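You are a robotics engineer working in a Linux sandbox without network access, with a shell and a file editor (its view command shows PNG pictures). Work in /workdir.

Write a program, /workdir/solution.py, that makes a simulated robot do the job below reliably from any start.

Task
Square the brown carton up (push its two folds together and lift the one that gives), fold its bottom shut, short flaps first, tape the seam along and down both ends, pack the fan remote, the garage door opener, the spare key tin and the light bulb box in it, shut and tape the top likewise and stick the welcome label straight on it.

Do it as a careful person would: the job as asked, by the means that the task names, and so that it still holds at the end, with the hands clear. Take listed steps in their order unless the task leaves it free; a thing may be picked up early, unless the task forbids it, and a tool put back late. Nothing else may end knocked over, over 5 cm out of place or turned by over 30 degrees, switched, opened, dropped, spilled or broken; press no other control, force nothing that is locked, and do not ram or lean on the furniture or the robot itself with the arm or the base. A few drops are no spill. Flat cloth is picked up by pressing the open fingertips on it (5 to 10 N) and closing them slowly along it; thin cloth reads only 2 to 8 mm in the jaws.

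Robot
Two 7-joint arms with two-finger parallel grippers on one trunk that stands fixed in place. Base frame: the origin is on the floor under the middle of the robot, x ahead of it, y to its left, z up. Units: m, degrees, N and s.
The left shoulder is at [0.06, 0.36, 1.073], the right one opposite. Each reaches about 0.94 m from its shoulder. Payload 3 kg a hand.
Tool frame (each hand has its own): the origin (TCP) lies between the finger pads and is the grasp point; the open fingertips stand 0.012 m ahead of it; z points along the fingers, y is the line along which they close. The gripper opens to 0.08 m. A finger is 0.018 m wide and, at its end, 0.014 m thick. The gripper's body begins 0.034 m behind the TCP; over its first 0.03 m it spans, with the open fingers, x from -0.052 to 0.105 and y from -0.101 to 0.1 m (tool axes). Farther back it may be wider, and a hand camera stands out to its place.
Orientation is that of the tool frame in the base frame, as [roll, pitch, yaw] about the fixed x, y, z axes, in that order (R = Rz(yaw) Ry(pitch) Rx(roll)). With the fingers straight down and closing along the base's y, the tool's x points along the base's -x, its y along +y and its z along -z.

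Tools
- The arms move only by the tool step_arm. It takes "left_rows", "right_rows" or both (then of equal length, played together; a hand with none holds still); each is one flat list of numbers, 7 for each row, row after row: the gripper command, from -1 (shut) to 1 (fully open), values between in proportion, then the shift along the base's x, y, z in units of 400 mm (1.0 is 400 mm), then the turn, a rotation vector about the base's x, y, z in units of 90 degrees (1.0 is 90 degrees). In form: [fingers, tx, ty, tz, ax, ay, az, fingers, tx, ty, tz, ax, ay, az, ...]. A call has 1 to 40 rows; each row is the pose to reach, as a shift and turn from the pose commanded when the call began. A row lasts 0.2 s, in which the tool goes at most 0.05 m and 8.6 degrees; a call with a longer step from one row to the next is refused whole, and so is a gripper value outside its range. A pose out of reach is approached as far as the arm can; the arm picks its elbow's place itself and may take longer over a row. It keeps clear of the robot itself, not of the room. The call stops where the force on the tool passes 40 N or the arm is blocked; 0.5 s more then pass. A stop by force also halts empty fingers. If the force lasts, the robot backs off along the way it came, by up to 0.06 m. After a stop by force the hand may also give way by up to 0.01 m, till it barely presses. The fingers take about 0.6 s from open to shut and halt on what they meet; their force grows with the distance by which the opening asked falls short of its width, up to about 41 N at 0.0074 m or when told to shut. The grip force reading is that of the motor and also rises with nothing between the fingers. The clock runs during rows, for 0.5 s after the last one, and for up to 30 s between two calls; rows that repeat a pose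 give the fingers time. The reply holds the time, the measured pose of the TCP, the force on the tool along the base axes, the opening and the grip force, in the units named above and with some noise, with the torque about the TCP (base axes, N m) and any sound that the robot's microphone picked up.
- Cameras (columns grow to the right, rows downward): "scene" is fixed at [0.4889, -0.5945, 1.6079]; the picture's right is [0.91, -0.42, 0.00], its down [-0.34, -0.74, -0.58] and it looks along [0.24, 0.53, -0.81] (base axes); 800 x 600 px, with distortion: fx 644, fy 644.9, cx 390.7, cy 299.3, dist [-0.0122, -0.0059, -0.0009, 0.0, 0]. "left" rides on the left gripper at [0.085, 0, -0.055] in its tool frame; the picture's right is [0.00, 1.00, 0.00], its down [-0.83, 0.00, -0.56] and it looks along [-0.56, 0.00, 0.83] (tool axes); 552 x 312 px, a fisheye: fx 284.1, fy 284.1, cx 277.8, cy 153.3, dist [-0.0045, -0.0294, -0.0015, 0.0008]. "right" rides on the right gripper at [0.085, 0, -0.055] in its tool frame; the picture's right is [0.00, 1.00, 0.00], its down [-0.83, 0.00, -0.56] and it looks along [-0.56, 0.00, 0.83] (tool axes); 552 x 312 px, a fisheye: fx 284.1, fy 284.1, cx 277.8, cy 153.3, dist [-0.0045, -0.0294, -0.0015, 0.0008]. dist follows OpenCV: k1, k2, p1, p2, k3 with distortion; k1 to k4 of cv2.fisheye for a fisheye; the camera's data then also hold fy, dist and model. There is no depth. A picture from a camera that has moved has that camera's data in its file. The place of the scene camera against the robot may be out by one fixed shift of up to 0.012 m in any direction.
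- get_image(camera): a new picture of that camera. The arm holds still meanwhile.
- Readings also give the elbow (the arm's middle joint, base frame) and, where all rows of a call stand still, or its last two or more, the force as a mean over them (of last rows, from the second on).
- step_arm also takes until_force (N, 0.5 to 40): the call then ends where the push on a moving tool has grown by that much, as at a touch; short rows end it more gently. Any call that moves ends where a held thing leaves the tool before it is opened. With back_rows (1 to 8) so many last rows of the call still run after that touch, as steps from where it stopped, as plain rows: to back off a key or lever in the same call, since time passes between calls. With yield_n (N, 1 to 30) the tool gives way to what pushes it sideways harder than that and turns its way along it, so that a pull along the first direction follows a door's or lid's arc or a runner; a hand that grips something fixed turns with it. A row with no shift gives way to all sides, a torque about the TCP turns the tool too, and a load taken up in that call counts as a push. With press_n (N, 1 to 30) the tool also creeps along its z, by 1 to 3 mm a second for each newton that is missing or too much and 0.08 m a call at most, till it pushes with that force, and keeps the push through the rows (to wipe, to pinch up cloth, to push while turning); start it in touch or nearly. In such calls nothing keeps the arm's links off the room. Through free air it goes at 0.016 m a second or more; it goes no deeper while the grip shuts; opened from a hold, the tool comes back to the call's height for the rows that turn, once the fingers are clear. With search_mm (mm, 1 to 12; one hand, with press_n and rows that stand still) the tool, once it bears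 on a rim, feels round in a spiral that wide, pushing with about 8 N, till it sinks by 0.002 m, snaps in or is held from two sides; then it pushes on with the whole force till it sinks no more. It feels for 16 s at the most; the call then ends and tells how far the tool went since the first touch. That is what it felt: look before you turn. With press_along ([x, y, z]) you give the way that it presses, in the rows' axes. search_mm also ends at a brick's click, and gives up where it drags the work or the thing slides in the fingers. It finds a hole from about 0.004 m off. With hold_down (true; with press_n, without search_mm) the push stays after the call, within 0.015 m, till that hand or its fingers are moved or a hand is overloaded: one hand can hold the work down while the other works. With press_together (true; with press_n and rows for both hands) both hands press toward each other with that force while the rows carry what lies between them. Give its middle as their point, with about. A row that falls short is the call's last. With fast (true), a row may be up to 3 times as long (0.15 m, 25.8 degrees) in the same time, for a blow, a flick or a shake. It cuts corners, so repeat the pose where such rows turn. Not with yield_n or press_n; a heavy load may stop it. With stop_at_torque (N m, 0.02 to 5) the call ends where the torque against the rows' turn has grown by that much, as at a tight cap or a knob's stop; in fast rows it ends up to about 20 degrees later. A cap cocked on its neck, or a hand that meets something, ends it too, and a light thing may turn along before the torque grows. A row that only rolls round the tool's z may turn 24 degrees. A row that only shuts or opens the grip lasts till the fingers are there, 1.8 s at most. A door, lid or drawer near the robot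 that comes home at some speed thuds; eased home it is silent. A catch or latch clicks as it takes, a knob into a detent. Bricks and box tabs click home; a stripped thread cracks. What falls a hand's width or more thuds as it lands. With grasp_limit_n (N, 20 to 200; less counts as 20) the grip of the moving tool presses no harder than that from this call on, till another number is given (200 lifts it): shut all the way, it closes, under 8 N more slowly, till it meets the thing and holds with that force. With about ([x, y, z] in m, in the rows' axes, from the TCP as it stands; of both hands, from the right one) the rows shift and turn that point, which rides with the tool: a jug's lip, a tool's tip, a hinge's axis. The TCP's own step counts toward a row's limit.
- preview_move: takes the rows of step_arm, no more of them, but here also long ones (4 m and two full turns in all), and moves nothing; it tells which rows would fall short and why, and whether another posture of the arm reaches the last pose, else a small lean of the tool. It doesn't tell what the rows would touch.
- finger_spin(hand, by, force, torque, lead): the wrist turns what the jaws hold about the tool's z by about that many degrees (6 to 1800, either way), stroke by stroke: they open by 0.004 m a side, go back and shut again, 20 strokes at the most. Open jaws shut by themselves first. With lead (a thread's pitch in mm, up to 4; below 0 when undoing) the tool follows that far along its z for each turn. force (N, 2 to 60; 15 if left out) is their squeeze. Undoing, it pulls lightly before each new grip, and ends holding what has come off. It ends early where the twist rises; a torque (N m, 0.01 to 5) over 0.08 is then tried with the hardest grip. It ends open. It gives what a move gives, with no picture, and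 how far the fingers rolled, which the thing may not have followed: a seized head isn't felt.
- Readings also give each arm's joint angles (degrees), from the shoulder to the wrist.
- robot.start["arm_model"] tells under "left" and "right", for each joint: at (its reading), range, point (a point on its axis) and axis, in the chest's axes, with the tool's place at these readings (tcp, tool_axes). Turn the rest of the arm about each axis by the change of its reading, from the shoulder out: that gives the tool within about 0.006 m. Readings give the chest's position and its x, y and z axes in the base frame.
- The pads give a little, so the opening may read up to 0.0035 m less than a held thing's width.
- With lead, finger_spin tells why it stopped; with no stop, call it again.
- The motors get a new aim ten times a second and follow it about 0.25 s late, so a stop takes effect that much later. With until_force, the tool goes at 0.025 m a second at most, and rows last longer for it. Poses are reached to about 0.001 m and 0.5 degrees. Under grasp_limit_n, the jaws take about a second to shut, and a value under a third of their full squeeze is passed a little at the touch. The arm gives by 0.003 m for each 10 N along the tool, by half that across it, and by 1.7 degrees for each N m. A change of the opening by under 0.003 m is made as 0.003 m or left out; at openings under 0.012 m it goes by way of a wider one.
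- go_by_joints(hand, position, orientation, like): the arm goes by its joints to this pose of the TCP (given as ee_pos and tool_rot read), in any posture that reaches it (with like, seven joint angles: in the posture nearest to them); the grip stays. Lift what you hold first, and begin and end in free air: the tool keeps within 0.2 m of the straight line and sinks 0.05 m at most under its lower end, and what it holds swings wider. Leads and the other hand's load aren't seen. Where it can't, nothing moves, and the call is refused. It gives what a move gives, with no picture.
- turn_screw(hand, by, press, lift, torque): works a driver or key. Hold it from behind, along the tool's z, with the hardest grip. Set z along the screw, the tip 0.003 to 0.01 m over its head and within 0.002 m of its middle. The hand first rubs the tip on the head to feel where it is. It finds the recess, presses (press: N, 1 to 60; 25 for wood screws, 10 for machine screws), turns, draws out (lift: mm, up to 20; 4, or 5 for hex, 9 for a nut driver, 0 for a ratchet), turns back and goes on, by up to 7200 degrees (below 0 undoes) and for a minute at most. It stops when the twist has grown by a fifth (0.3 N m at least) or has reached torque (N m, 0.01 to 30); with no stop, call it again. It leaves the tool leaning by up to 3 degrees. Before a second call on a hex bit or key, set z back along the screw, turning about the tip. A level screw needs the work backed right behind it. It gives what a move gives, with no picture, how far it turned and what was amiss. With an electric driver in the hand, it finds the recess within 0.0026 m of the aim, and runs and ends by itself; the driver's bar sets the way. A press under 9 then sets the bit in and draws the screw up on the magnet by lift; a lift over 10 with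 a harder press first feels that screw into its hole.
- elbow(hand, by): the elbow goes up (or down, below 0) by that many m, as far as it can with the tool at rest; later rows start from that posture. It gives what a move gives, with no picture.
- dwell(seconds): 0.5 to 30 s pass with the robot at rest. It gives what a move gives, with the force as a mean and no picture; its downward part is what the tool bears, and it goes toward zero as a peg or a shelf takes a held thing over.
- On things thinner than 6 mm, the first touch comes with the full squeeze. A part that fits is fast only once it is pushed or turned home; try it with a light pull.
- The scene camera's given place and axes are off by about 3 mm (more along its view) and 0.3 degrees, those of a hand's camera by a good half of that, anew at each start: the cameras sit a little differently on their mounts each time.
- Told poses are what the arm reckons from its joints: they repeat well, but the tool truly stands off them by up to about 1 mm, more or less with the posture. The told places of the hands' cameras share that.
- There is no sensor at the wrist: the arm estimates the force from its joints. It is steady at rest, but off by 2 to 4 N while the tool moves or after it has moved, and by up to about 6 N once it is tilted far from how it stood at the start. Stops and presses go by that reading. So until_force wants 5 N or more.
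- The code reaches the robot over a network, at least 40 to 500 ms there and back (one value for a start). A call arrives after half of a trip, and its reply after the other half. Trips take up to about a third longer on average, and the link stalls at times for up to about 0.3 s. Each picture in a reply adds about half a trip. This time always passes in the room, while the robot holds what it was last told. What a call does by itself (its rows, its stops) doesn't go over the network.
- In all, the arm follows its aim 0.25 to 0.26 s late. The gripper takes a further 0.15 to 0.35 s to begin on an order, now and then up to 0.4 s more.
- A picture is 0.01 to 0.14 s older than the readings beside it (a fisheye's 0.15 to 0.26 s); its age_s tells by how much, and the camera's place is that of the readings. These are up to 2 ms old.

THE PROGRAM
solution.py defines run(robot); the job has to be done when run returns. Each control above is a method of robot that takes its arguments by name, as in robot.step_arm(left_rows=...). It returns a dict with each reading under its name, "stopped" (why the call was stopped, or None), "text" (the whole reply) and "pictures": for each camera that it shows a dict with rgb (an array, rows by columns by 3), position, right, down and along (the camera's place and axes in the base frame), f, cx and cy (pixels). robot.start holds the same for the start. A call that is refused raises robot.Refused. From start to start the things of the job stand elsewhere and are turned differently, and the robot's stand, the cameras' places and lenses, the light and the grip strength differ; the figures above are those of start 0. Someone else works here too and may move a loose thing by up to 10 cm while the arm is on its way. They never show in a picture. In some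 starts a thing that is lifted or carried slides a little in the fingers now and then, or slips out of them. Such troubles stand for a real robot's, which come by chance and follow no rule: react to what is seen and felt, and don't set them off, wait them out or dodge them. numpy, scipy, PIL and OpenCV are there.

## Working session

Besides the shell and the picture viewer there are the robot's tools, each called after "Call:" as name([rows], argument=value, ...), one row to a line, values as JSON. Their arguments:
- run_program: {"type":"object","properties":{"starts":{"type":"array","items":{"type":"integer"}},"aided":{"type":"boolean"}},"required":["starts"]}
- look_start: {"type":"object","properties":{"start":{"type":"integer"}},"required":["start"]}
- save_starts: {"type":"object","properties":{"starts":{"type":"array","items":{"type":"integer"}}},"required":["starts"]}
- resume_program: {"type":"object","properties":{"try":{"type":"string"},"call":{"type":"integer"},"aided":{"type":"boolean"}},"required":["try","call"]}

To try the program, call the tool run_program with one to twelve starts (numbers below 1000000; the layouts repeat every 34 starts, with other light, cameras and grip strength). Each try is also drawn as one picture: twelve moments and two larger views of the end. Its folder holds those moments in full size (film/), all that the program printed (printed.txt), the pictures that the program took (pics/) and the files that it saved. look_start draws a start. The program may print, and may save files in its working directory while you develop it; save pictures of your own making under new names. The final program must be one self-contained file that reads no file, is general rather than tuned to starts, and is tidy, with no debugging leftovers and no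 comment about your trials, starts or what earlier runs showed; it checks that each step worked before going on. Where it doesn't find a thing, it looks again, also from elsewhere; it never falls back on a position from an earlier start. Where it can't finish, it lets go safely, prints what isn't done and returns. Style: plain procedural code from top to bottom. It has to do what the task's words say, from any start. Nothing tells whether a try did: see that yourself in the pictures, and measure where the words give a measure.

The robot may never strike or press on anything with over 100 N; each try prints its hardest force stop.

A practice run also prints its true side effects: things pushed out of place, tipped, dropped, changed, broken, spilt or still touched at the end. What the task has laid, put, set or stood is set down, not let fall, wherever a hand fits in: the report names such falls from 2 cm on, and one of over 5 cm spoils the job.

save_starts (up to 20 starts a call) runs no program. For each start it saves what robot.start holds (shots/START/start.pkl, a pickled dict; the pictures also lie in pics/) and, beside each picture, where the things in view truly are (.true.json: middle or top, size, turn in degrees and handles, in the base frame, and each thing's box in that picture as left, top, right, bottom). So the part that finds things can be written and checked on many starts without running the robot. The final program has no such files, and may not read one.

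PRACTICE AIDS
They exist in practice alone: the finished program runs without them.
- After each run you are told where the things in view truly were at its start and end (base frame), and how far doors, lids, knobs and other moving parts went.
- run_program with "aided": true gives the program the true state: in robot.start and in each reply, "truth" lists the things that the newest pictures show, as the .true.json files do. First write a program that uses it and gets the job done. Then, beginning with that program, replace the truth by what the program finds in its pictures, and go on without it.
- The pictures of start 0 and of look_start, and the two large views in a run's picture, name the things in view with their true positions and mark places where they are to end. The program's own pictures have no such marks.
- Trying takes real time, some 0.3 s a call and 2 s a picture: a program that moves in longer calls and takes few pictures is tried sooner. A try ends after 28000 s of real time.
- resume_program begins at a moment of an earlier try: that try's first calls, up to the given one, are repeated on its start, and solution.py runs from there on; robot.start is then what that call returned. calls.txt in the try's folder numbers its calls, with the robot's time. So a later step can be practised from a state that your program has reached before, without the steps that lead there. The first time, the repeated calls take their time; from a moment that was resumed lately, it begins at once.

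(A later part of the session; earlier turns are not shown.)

View /workdir/w/t.png

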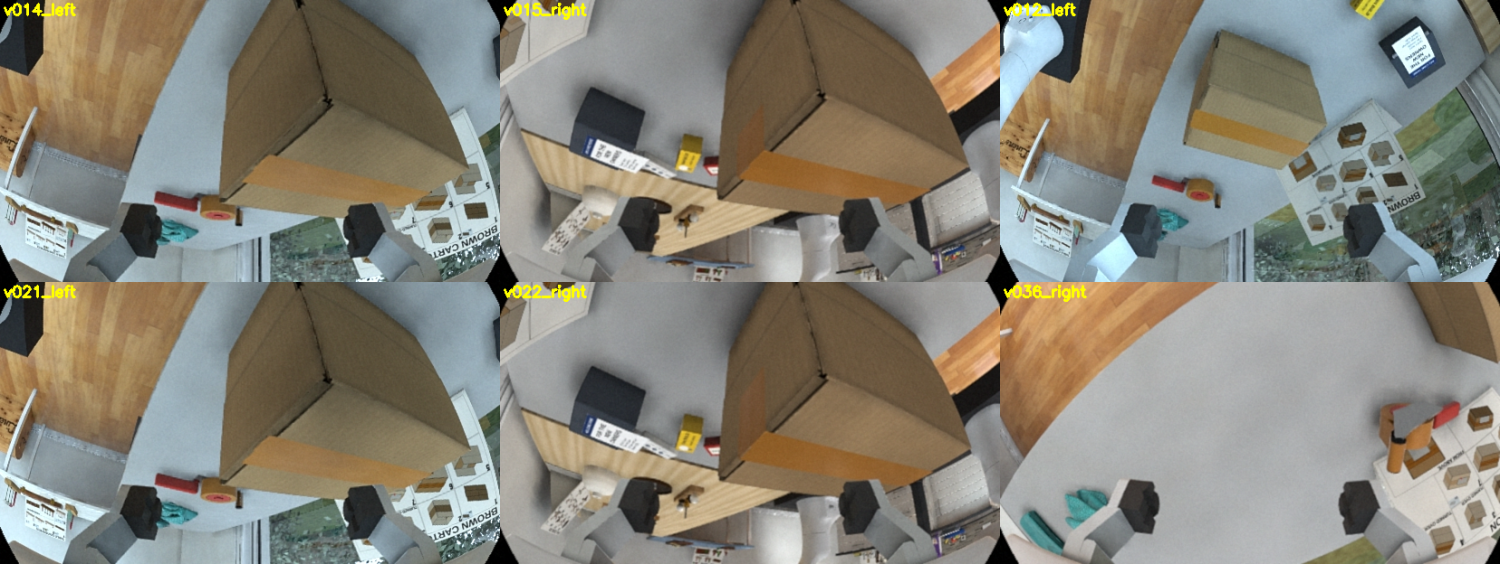

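```bash
cd /workdir; ls w; wc -l w/p*.py
```

```text
b.png
dev.py
dw.py
e1.py
e2.py
e3.py
e_flip.py
e_full.py
e_long.py
e_prep.py
e_short.py
e_short2.py
ed.py
geo.py
k1.py
k2.py
k3.py
k4.py
k5.py
kin.py
lib0.py
lib1.py
lib2.py
m0.png
m1.png
m2.png
mk.sh
mont.py
off.py
old_dw.txt
old_p3.txt
old_p3b.txt
old_p4.txt
old_p4b.txt
old_p5.txt
old_p6b.txt
p1_base.py
p2_vision.py
p3_carton.py
p4_pack.py
p5_label.py
p6_run.py
pr.sh
pv.py
s1.py
s2.py
s3.py
s4.py
s5.py
s6.py
sum.sh
t.png
v.sh
  245 w/p1_base.py
  273 w/p2_vision.py
  628 w/p3_carton.py
  190 w/p4_pack.py
   62 w/p5_label.py
   45 w/p6_run.py
   16 w/pv.py
 1459 total
```

```bash
cd /workdir/w; cat p1_base.py p2_vision.py
```

```text
"""Square, tape, pack, shut and label a carton with two arms."""
import itertools
import math
from collections import namedtuple
from types import SimpleNamespace

import cv2
import numpy as np
from scipy.linalg import block_diag
from scipy.optimize import least_squares
from scipy.spatial.transform import Rotation

# ---------------------------------------------------------------- geometry

X, Y, UP = np.eye(3)
HANDS = ("left", "right")
TABLE = 0.74
TIP = 0.012                     # fingertips ahead of the TCP

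S = SimpleNamespace()           # the robot, its last reading and what is known of the scene


class Failed(Exception):
    """A step could not be done."""


def need(condition, trouble):
    if not condition:
        raise Failed(trouble)


def vec(*v):
    return np.array(v, float)


def unit(v):
    return np.asarray(v, float) / np.linalg.norm(v)


def sin(degrees):
    return np.sin(np.radians(degrees))


def cos(degrees):
    return np.cos(np.radians(degrees))


def wrap(degrees, period=360):
    return (degrees + period / 2) % period - period / 2


def rot(axis, degrees):
    return Rotation.from_rotvec(unit(axis) * math.radians(degrees)).as_matrix()


def angle_between(R1, R2):
    return math.degrees(Rotation.from_matrix(R1 @ R2.T).magnitude())


def heading(yaw):
    return vec(cos(yaw), sin(yaw), 0)


def yaw_of(v):
    return math.degrees(math.atan2(v[1], v[0]))


def left_of(v):
    return np.cross(UP, v)


def at_height(p, z):
    return vec(p[0], p[1], z)


def frame(z, x):
    """Tool orientation with the fingers along z and the camera toward x."""
    z = unit(z)
    x = unit(x - z * (x @ z))
    return np.column_stack([x, np.cross(z, x), z])


def lean(toward, degrees):
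    """Straight down, swung by so many degrees toward a level direction."""
    return -UP * cos(degrees) + toward * sin(degrees)


DOWN = frame(-UP, -X)


# ---------------------------------------------------------------- motion

def pose(hand):
    R = Rotation.from_euler("xyz", S.reading[hand + "_tool_rot"], degrees=True).as_matrix()
    return vec(*S.reading[hand + "_ee_pos"]), R


def force(hand):
    return vec(*S.reading[hand + "_force"])


def width(hand):
    return S.reading[hand + "_grip_width"]


def note(reading):
    S.reading = reading
    S.heard += " ".join(line for line in reading["text"].splitlines() if line.startswith("heard"))


def rows_through(ways, step, turn):
    """Cut the hands' waypoints (place, orientation, opening; None keeps it) into rows played together."""
    rows = {hand: [] for hand in ways}
    last = {hand: (*S.aim[hand], S.opening[hand]) for hand in ways}
    for i in range(max(len(way) for way in ways.values())):
        legs, count = {}, 1
        for hand, way in ways.items():
            given = (*way[min(i, len(way) - 1)], None, None)
            p, R, opening = (old if new is None else new for old, new in zip(last[hand], given))
            shift, swing = p - last[hand][0], Rotation.from_matrix(R @ last[hand][1].T).as_rotvec()
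            legs[hand] = shift, swing, opening
            count = max(count, np.linalg.norm(shift) / step, math.degrees(np.linalg.norm(swing)) / turn)
        count = math.ceil(count - 1e-6)
        for hand, (shift, swing, opening) in legs.items():
            p, R, _ = last[hand]
            rows[hand] += [(p + shift * k / count, Rotation.from_rotvec(swing * k / count).as_matrix() @ R, opening)
                           for k in range(1, count + 1)]
            last[hand] = rows[hand][-1]
    return rows


def move(left=None, right=None, step=0.04, turn=8.0, hold=0, touch=(), may_stop=False, **options):
    """Take the hands through their waypoints. A stop or falling short fails, or with may_stop gives False.

    The hands named in touch end pressing on something, so their aim stays beyond where they stand.
    """
    ways = {hand: way for hand, way in zip(HANDS, (left, right)) if way}
    rows = {hand: r + r[-1:] * hold for hand, r in rows_through(ways, step, turn).items()}
    first, total = 0, len(next(iter(rows.values())))
    while first < total:
        end = min(total, first + 40)
        for hand in ways:
            end = next((k for k in range(first, end) if angle_between(rows[hand][k][1], S.aim[hand][1]) > 165), end)
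        for hand in ways:
            p0, R0 = S.aim[hand]
            options[hand + "_rows"] = [
                float(v) for p, R, opening in rows[hand][first:end]
                for v in (min(1, opening / 0.04 - 1), *(p - p0) / 0.4,
                          *Rotation.from_matrix(R @ R0.T).as_rotvec() / (math.pi / 2))]
        note(S.robot.step_arm(**options))
        arrived = not S.reading["stopped"]
        for hand in ways:
            p, R, S.opening[hand] = rows[hand][end - 1]
            here = pose(hand)
            if "press_n" in options:
                p = here[0]
            if np.linalg.norm(here[0] - p) > 0.025 or angle_between(here[1], R) > 7:
                arrived = False
            S.aim[hand] = (p, R) if arrived and hand in touch else here
        if not arrived:
            need(may_stop, f"a move of the {' and the '.join(ways)} hand ended early ({S.reading['stopped'] or 'out of reach'})")
            return False
        first = end
    return True


def go(hand, *waypoints, touch=False, **options):
    return move(**{hand: waypoints}, touch=(hand,) if touch else (), **options)


def shift(hand, by, **options):
    return go(hand, (S.aim[hand][0] + by,), **options)


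def jaws(hand, opening, **options):
    return go(hand, (None, None, opening), **options)


def swing(hand, p, R, like):
    """Go by the joints into the posture nearest to like, or else straight."""
    yaw = yaw_of(R[:, 0])
    M = rot(UP, -yaw) @ R
    angles = [yaw_of((M[1, 1], -M[1, 2])), yaw_of((M[0, 0], -M[2, 0])), yaw]
    try:
        note(S.robot.go_by_joints(hand=hand, position=p.tolist(), orientation=angles, like=[float(q) for q in like]))
        S.aim[hand] = pose(hand)
    except S.robot.Refused:
        go(hand, (p, R))


def wait(seconds):
    note(S.robot.dwell(seconds=seconds))


def begin(robot):
    S.robot, S.heard, S.taken = robot, "", {}
    note(robot.start)
    S.aim = {hand: pose(hand) for hand in HANDS}
    S.opening = {hand: width(hand) for hand in HANDS}


# ---------------------------------------------------------------- cameras

CAMERA_PLACE = vec(0.085, 0, -0.055)
CAMERA_AXES = np.column_stack([Y, unit([-0.827, 0, -0.562]), unit([-0.562, 0, 0.827])])


def viewpoint(eye, target, up):
    """Tool pose that puts the hand's camera at eye, looking at target, the picture's top toward up."""
    along = unit(target - eye)
    down = unit(along * (up @ along) - up)
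    R = np.column_stack([np.cross(down, along), down, along]) @ CAMERA_AXES.T
    return eye - R @ CAMERA_PLACE, R


def picture(camera):
    return S.robot.get_image(camera=camera)["pictures"][camera]


def remounted(view, offset):
    """A view with its camera shifted (mm) and turned (degrees) along and about its own axes."""
    axes = np.column_stack([view["right"], view["down"], view["along"]])
    right, down, along = (axes @ Rotation.from_rotvec(offset[3:], degrees=True).as_matrix()).T
    return {**view, "position": view["position"] + axes @ offset[:3] / 1000, "right": right, "down": down, "along": along}


def project(view, points):
    """Pixels of points in the base frame; far outside the picture where the camera can't see them."""
    d = np.asarray(points, float) - view["position"]
    x, y, z = d @ view["right"], d @ view["down"], d @ view["along"]
    k = view["dist"]
    if view["model"] == "fisheye":
        r = np.maximum(np.hypot(x, y), 1e-9)
        t = np.arctan2(r, z)
        scale = t * np.polyval([*k[::-1], 1], t * t) / r
        u, v, unseen = x * scale, y * scale, t > 1.15
    else:
        a, b = x / np.maximum(z, 1e-6), y / np.maximum(z, 1e-6)
        r2 = np.minimum(a * a + b * b, 1.2)
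        scale = np.polyval([k[4], k[1], k[0], 1], r2)
        u = a * scale + 2 * k[2] * a * b + k[3] * (r2 + 2 * a * a)
        v = b * scale + 2 * k[3] * a * b + k[2] * (r2 + 2 * b * b)
        unseen = r2 >= 1.2
    pixels = np.stack([view["cx"] + view["f"] * u, view["cy"] + view["fy"] * v], -1) - 0.5
    return np.where(np.asarray(unseen)[..., None], -1000.0, pixels)
# ---------------------------------------------------------------- colours

# Ranges of log brightness, log red/green and log green/blue, all relative to the table's grey.
TINTS = {
    "grey": ((-0.55, 1.5), (-0.11, 0.11), (-0.12, 0.14)),
    "black": ((-4.0, -0.62), (-0.35, 0.14), (-0.45, 0.14)),
    "slate": ((-0.6, 0.6), (-0.2, -0.02), (-0.3, -0.05)),
    "blue": ((-1.2, 0.3), (-1.2, -0.12), (-1.2, -0.24)),
    "card": ((-2.0, 0.4), (0.105, 0.33), (0.19, 0.55)),
    "tape": ((-1.4, 0.4), (0.24, 0.62), (0.5, 1.1)),
    "red": ((-1.2, 0.5), (0.55, 3.0), (-0.35, 0.35)),
    "yellow": ((-0.8, 0.8), (-0.02, 0.33), (0.55, 3.0)),
}


def grid(*axes):
    return np.stack(np.meshgrid(*axes, indexing="ij"), -1)


def read(view, image, points):
    """An image's values where a view shows these points (rows by columns of them); NaN where it doesn't."""
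    pixels = project(view, points).astype(np.float32)
    return cv2.remap(image, pixels[..., 0], pixels[..., 1], cv2.INTER_LINEAR, borderValue=(np.nan,) * 3)


def develop(view):
    """Add to a picture its colours relative to the table, and how well each pixel has each tint."""
    rgb = cv2.GaussianBlur(view["rgb"].astype(np.float32), (0, 0), 0.7) + 3
    if view["model"] == "fisheye":
        row, column = (np.indices(rgb.shape[:2]) - vec(view["cy"], view["cx"])[:, None, None]) / view["f"]
        fingers = (row > 0.22 + np.maximum(0, abs(column) - 0.48) * 0.7) & (abs(column) > 0.27 + np.maximum(0, row - 0.45))
        rgb[fingers | (np.hypot(row, column) > 0.97)] = np.nan
    table = np.log(read(view, rgb, grid(np.arange(0.5, 0.85, 0.008), np.arange(-0.9, 0.25, 0.008), [TABLE])[:, :, 0]))
    logs = np.log(rgb) - np.median(table[(np.ptp(table, axis=-1) < 0.22) & (table.max(-1) > math.log(60))], 0)
    plain = ((np.ptp(logs, axis=-1) < 0.15) & (logs.max(-1) > -0.4)).astype(np.float32)[..., None]
    light = cv2.GaussianBlur(np.dstack([np.nan_to_num(logs) * plain, plain]), (0, 0), 25)
    logs -= light[..., :3] / (light[..., 3:] + 0.05)
    view["colour"] = np.exp(logs)
    r, g, b = logs.transpose(2, 0, 1)
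    view["bright"] = np.clip(g, -0.2, 0.4)
    for name, ranges in TINTS.items():
        view[name] = np.min([np.clip(np.minimum(value - low, high - value) / soft + 0.5, 0, 1) for value, (low, high), soft
                             in zip((np.maximum(np.maximum(r, g), b), r - g, g - b), ranges, (0.12, 0.04, 0.05))], 0)
    return view


def tinted(view, tints):
    return np.max([view[tint] for tint in tints.split()], 0)


# ---------------------------------------------------------------- matching shapes

def match(view, looks, near, radius):
    """The likeliest few places of a thing, from above: each as its score, x, y and yaw."""
    def square(centre, half):
        span = np.arange(-half, half + 1) * looks.cell
        return grid(centre[0] + span, centre[1] + span, [looks.height])[:, :, 0]

    half = math.ceil(looks.extent / looks.cell)
    kernel, places = square((0, 0), half), square(near, half + round(radius / looks.cell))
    maps = [np.nan_to_num(read(view, tinted(view, tints), places)) for tints, _, _ in looks.patches]
    peaks, distinct = [], []
    for yaw in range(0, 360, 6):
        masks = [test(kernel @ heading(yaw), kernel @ heading(yaw + 90)).astype(np.float32) for _, _, test in looks.patches]
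        score = sum(cv2.matchTemplate(tint, mask * weight / mask.sum(), cv2.TM_CCORR)
                    for tint, mask, (_, weight, _) in zip(maps, masks, looks.patches))
        i, j = np.unravel_index(score.argmax(), score.shape)
        peaks.append((score[i, j], *places[i + half, j + half, :2], yaw))
    for peak in sorted(peaks, reverse=True):
        if all(abs(wrap(peak[3] - other[3], 180)) > 15 or math.dist(peak[1:3], other[1:3]) > 0.015 for other in distinct):
            distinct.append(peak)
    return distinct[:4]


def oblong(length, breadth, along=0.0, across=0.0):
    return lambda u, v: (abs(u - along) < length / 2) & (abs(v - across) < breadth / 2)


def border(length, breadth, gap, thickness):
    return without(*(oblong(length + 2 * d, breadth + 2 * d) for d in (gap + thickness, gap)))


def dots(radius, alongs, across=0.0):
    return lambda u, v: np.min([np.hypot(u - along, v - across) for along in alongs], 0) < radius


def without(whole, part):
    return lambda u, v: whole(u, v) & ~part(u, v)


def outline(parts):
    """Points on the outline of convex plane parts, as blends of all their corners, and its outward normals there."""
    corners = np.vstack(parts).astype(np.float32)
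    starts = np.cumsum([0, *map(len, parts)])
    hulls = [a + cv2.convexHull(corners[a:b], returnPoints=False)[:, 0] for a, b in zip(starts, starts[1:])]
    blends, normals = [], []
    for hull in hulls:
        ring = np.append(hull, hull[0])
        way = np.cumsum([0, *np.linalg.norm(np.diff(corners[ring], axis=0), axis=1)])
        count = max(12, round(way[-1] / 3))
        for k in np.interp((np.arange(count) + 0.5) / count * way[-1], way, range(len(ring))):
            (i, j), share = ring[int(k):int(k) + 2], k % 1
            side = corners[j] - corners[i]
            normal = unit(side)[::-1] * (1, -1)
            outside = (corners[i] + side * share + normal * 2).tolist()
            if all(cv2.pointPolygonTest(corners[other], outside, False) < 0 for other in hulls):
                blends.append(np.bincount((i, j), (1 - share, share), len(corners)))
                normals.append(normal)
    return np.array(blends), np.array(normals)


def edges(view, tints, lines, offsets):
    """The offset at which each line across an outline leaves the tints (or NaN), and whether the line is in view."""
    profile = read(view, tinted(view, tints), lines)
    steps = np.nan_to_num(cv2.filter2D(profile, -1, np.float32([[1] * 6 + [0] + [-1] * 6]) / 6))[:, 6:-6]
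    nearest = (steps * (1 - 0.3 * abs(offsets[6:-6]) / offsets[-7])).argmax(1)
    window = nearest[:, None] + np.arange(2, 11)
    slope = np.take_along_axis((np.gradient(read(view, view["colour"], lines), axis=1) ** 2).sum(-1), window, 1) ** 2 + 1e-12
    edge = (slope * offsets[window]).sum(1) / slope.sum(1)
    return np.where(steps.max(1) > 0.45, edge, np.nan), np.isfinite(profile).all(1)


def fit_outline(view, tints, shape, guess, reaches=(8, 4, 3)):
    """Adjust a shape's parameters till its outline follows the edge of the tints in a view.

    shape gives the corners of its convex parts; reaches are the ranges, in pixels, of the searches for the edge.
    Returns the parameters and the share of the outline that lies on an edge.
    """
    values = vec(*guess)
    axes = frame(np.vstack(shape(*values)).mean(0) - view["position"], view["right"]) / (view["f"], view["f"], 1)

    def seen(parameters):
        rays = [(part - view["position"]) @ np.linalg.inv(axes).T for part in shape(*parameters)]
        return [ray[:, :2] / np.maximum(ray[:, 2:], 0.03) for ray in rays]

    for reach in reaches:
        corners, (blends, normals) = np.vstack(seen(values)), outline(seen(values))
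        offsets = np.arange(-reach - 3, reach + 3.1, 0.5)
        lines = (blends @ corners)[:, None] + normals[:, None] * offsets[:, None]
        edge, in_view = edges(view, tints, view["position"] + lines @ axes.T[:2] + axes[:, 2], offsets)
        found = np.isfinite(edge)
        if found.sum() < 12:
            return values, 0.0
        moves = np.stack([np.vstack(seen(values + step)) - corners for step in np.eye(len(values)) * 1e-4], -1) / 1e-4
        effect = np.einsum("si,sc,cip->sp", normals[found], blends[found], moves, optimize=True)
        effect = np.column_stack([effect, np.ones(len(effect))])        # the last unknown is how far blur swells the outline
        damping, misses = block_diag(0.02 * np.einsum("cip,ciq->pq", moves, moves), 0.05 * len(effect)), edge[found]
        for scale in np.geomspace(reach, reach / 4, 8):
            weighted = effect.T / (1 + (misses / scale) ** 2)
            change = np.linalg.solve(weighted @ effect + damping, weighted @ edge[found])
            misses = edge[found] - effect @ change
        values = values + change[:-1]
    return values, (abs(misses) < 1.6).sum() / max(in_view.sum(), 0.7 * len(in_view))


def placed(x, y, yaw, *parts):
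    return [vec(x, y, 0) + np.reshape(part, (-1, 3)) @ rot(UP, yaw).T for part in parts]


def cuboid(length, breadth, low, high, along=0.0, across=0.0):
    return grid((along - length / 2, along + length / 2), (across - breadth / 2, across + breadth / 2), (low, high))


def disc(radius, height, along, across):
    return [vec(along, across, height) + heading(yaw) * radius for yaw in range(0, 360, 15)]


# ---------------------------------------------------------------- things on the table

FLAT, GUN, LABEL = "flat carton", "tape gun", "welcome label"
TIN, OPENER, REMOTE, BULB = "spare key tin", "garage door opener", "fan remote", "light bulb box"
SIZES = {TIN: vec(0.080, 0.050, 0.024), OPENER: vec(0.070, 0.045, 0.020),
         REMOTE: vec(0.105, 0.040, 0.020), BULB: vec(0.085, 0.038, 0.038)}
LABEL_HEIGHT, LABEL_LENGTH, LABEL_BREADTH = 0.815, 0.114, 0.076


REMOTE_BUTTONS, OPENER_BUTTONS = (-0.018, 0.002, 0.022, 0.042), (-0.015, 0.015)

# To find a thing: patches (tints, weight, region) at a height, within an extent, on cells of some size.
# To place it exactly: parts whose outline is the edge of some tints.
Looks = namedtuple("Looks", "patches height extent cell tints parts")
LOOKS = {
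    TIN: Looks([("red", 0.6, border(0.066, 0.034, 0, 0.007)), ("grey", 0.5, oblong(0.06, 0.028)),
                ("red", -0.5, oblong(0.06, 0.028))], 0.764, 0.05, 0.003,
               "grey", [cuboid(0.064, 0.03, 0.764, 0.764)]),
    OPENER: Looks([("black", 0.7, without(oblong(0.068, 0.043), dots(0.014, OPENER_BUTTONS))),
                   ("black", -0.5, border(0.07, 0.045, 0.006, 0.012)), ("black", -0.7, dots(0.008, OPENER_BUTTONS)),
                   ("grey", 0.3, dots(0.008, OPENER_BUTTONS))], 0.76, 0.07, 0.003,
                  "grey slate", [disc(0.011, 0.761, along, 0) for along in OPENER_BUTTONS]),
    REMOTE: Looks([("slate", 1.0, dots(0.004, REMOTE_BUTTONS, 0.003)),
                   ("slate black", -1.0, without(oblong(0.1, 0.036), dots(0.008, REMOTE_BUTTONS, 0.003))),
                   ("bright", 0.5, oblong(0.1, 0.036)), ("bright", -0.5, border(0.105, 0.04, 0, 0.008))], 0.761, 0.068, 0.002,
                  "slate", [disc(0.0057, 0.761, along, 0.003) for along in REMOTE_BUTTONS]),
    BULB: Looks([("yellow", 1.15, oblong(0.085, 0.04)), ("yellow", -0.7, border(0.085, 0.04, 0.008, 0.012))], 0.762, 0.075, 0.003,
                "yellow", [cuboid(0.085, 0.038, TABLE, 0.778)]),
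    LABEL: Looks([("grey", 0.4, oblong(0.096, 0.076, -0.009)), ("blue", 0.5, oblong(0.016, 0.07, 0.048)),
                  ("black slate", 0.4, without(oblong(0.1, 0.112, 0.028), oblong(0.116, 0.082)))], 0.816, 0.1, 0.003,
                 "grey", [cuboid(0.096, LABEL_BREADTH, 0.816, 0.816, -0.0095)]),
    GUN: Looks([("red", 0.5, oblong(0.13, 0.02, -0.087, -0.0175)), ("red", 0.5, dots(0.03, [0.038], 0.0095))], 0.785, 0.16, 0.004,
               "red", [cuboid(0.13, 0.021, 0.754, 0.784, -0.088, -0.0175), disc(0.037, 0.795, 0.036, 0.0095)]),
    FLAT: Looks([("card", 1.0, oblong(0.38, 0.26)), ("card", -1.0, border(0.38, 0.26, 0.005, 0.02))], 0.75, 0.27, 0.006,
                "card", [cuboid(0.375, 0.263, 0.743, 0.751)]),
}


def locate(view, name, near, radius, raised=0.0):
    """A thing's middle and direction, if a view shows it within a radius of a place and raised so far off the table."""
    looks, finds = LOOKS[name], []
    view = {**view, "position": view["position"] - UP * raised}
    for score, *place in match(view, looks, near, radius):
        (x, y, yaw), quality = fit_outline(view, looks.tints, lambda *at: placed(*at, *looks.parts), place, (5, 3, 3))
        finds.append((score * min(1, quality / 0.8), vec(x, y, 0), heading(yaw)))
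    sure, centre, along = max(finds, key=lambda find: find[0])
    dbg('   locate', name, 'sure %.2f' % sure, centre[:2], round(yaw_of(along), 1), err(name, centre, along))
    if sure < 0.6:
        return None
    if name == FLAT:
        slots = [centre - along * 0.03 * way + left_of(along) * np.r_[-0.12:-0.06:0.005, 0.06:0.12:0.005][:, None] for way in (1, -1)]
        darkness = [np.nanmean(read(view, view["colour"], slot[:, None] + along * np.arange(-0.008, 0.009, 0.001)[:, None] + UP * 0.751).min(1))
                    for slot in slots]
        along = along if darkness[0] < darkness[1] else -along
    return centre, along


def share(views, tints, points):
    """How much of these points have the tints, in the view that shows it best."""
    return max(np.nan_to_num(read(view, tinted(view, tints), np.reshape(points, (1, -1, 3)))).mean() for view in views)


# ---------------------------------------------------------------- the carton once it is opened

HALF_LENGTH, HALF_WIDTH = 0.11375, 0.0835
FLAP = 0.082
BOTTOM_RIM, TOP_RIM = 0.922, 0.843      # height of the long flaps' creases, with that face up


# How far the left and the right long flap are bent at each stage of shutting a face.
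STAGES = {"open": (0, 0), "short flaps in": (0, 0), "half creased": (40, 0), "creased": (40, 40), "shut": (90, 90)}


def box_shape(rim, stage):
    """The standing carton by its place and skew, with its flaps as they are at a stage of shutting it."""
    parts = [cuboid(2 * HALF_LENGTH, 2 * HALF_WIDTH - 0.01, TABLE, rim), cuboid(2 * HALF_LENGTH - 0.01, 2 * HALF_WIDTH, TABLE, rim)]
    for side, fold in zip((1, -1), STAGES[stage]):
        parts.append(cuboid(0.216, 0.0035, 0, FLAP) @ rot(X, side * fold).T + (0, side * 0.0815, rim))
        if stage == "open":
            parts.append(cuboid(0.0035, 0.152, rim, rim + FLAP - 0.003, side * 0.112))
    parts[:2] = [np.vstack(parts[:2])]
    return lambda x, y, yaw, skew: placed(x, y, yaw, *(part + part[..., 1:2] * X * sin(skew) for part in parts))


def tube_shape(x, y, yaw, skew):
    """The opened carton lying on its side, by the middle of the wall that it lies on and the lean of the others."""
    tube = cuboid(2 * HALF_LENGTH, 0.263, 0, 2 * HALF_WIDTH)
    return placed(x, y, yaw, tube * (1, 1, cos(skew)) + tube[..., 2:] * X * sin(skew) + UP * TABLE)


def upended_shape(x, y, yaw, _):
    """The carton with its bottom shut, standing on one end."""
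    return placed(x, y, yaw, cuboid(0.184, 2 * HALF_WIDTH, TABLE, TABLE + 2 * HALF_LENGTH))


def locate_carton(views, shapes, centre, along):
    """Which of the shapes the carton has, with its middle, direction and skew; the search spreads out from a guess."""
    for dx, dy in sorted(itertools.product((0, -0.055, 0.055, -0.11, 0.11), repeat=2), key=np.linalg.norm):
        guess, finds = (centre[0] + dx, centre[1] + dy, yaw_of(along), 0), []
        for number, shape in enumerate(shapes):
            best = max((fit_outline(view, "card tape", shape, guess, (24, 16, 10, 5)) for view in views), key=lambda fit: fit[1])[0]
            values, qualities = map(np.array, zip(*(fit_outline(view, "card tape", shape, best) for view in views)))
            finds.append((qualities.mean() * (np.ptp(values[:, :2], axis=0).max() < 0.02), number, *values.mean(0)))
        quality, number, x, y, yaw, skew = max(finds); dbg('   carton', np.round([find[0] for find in finds], 2))
        if quality > 0.68:
            return number, vec(x, y, 0), heading(yaw), skew
```

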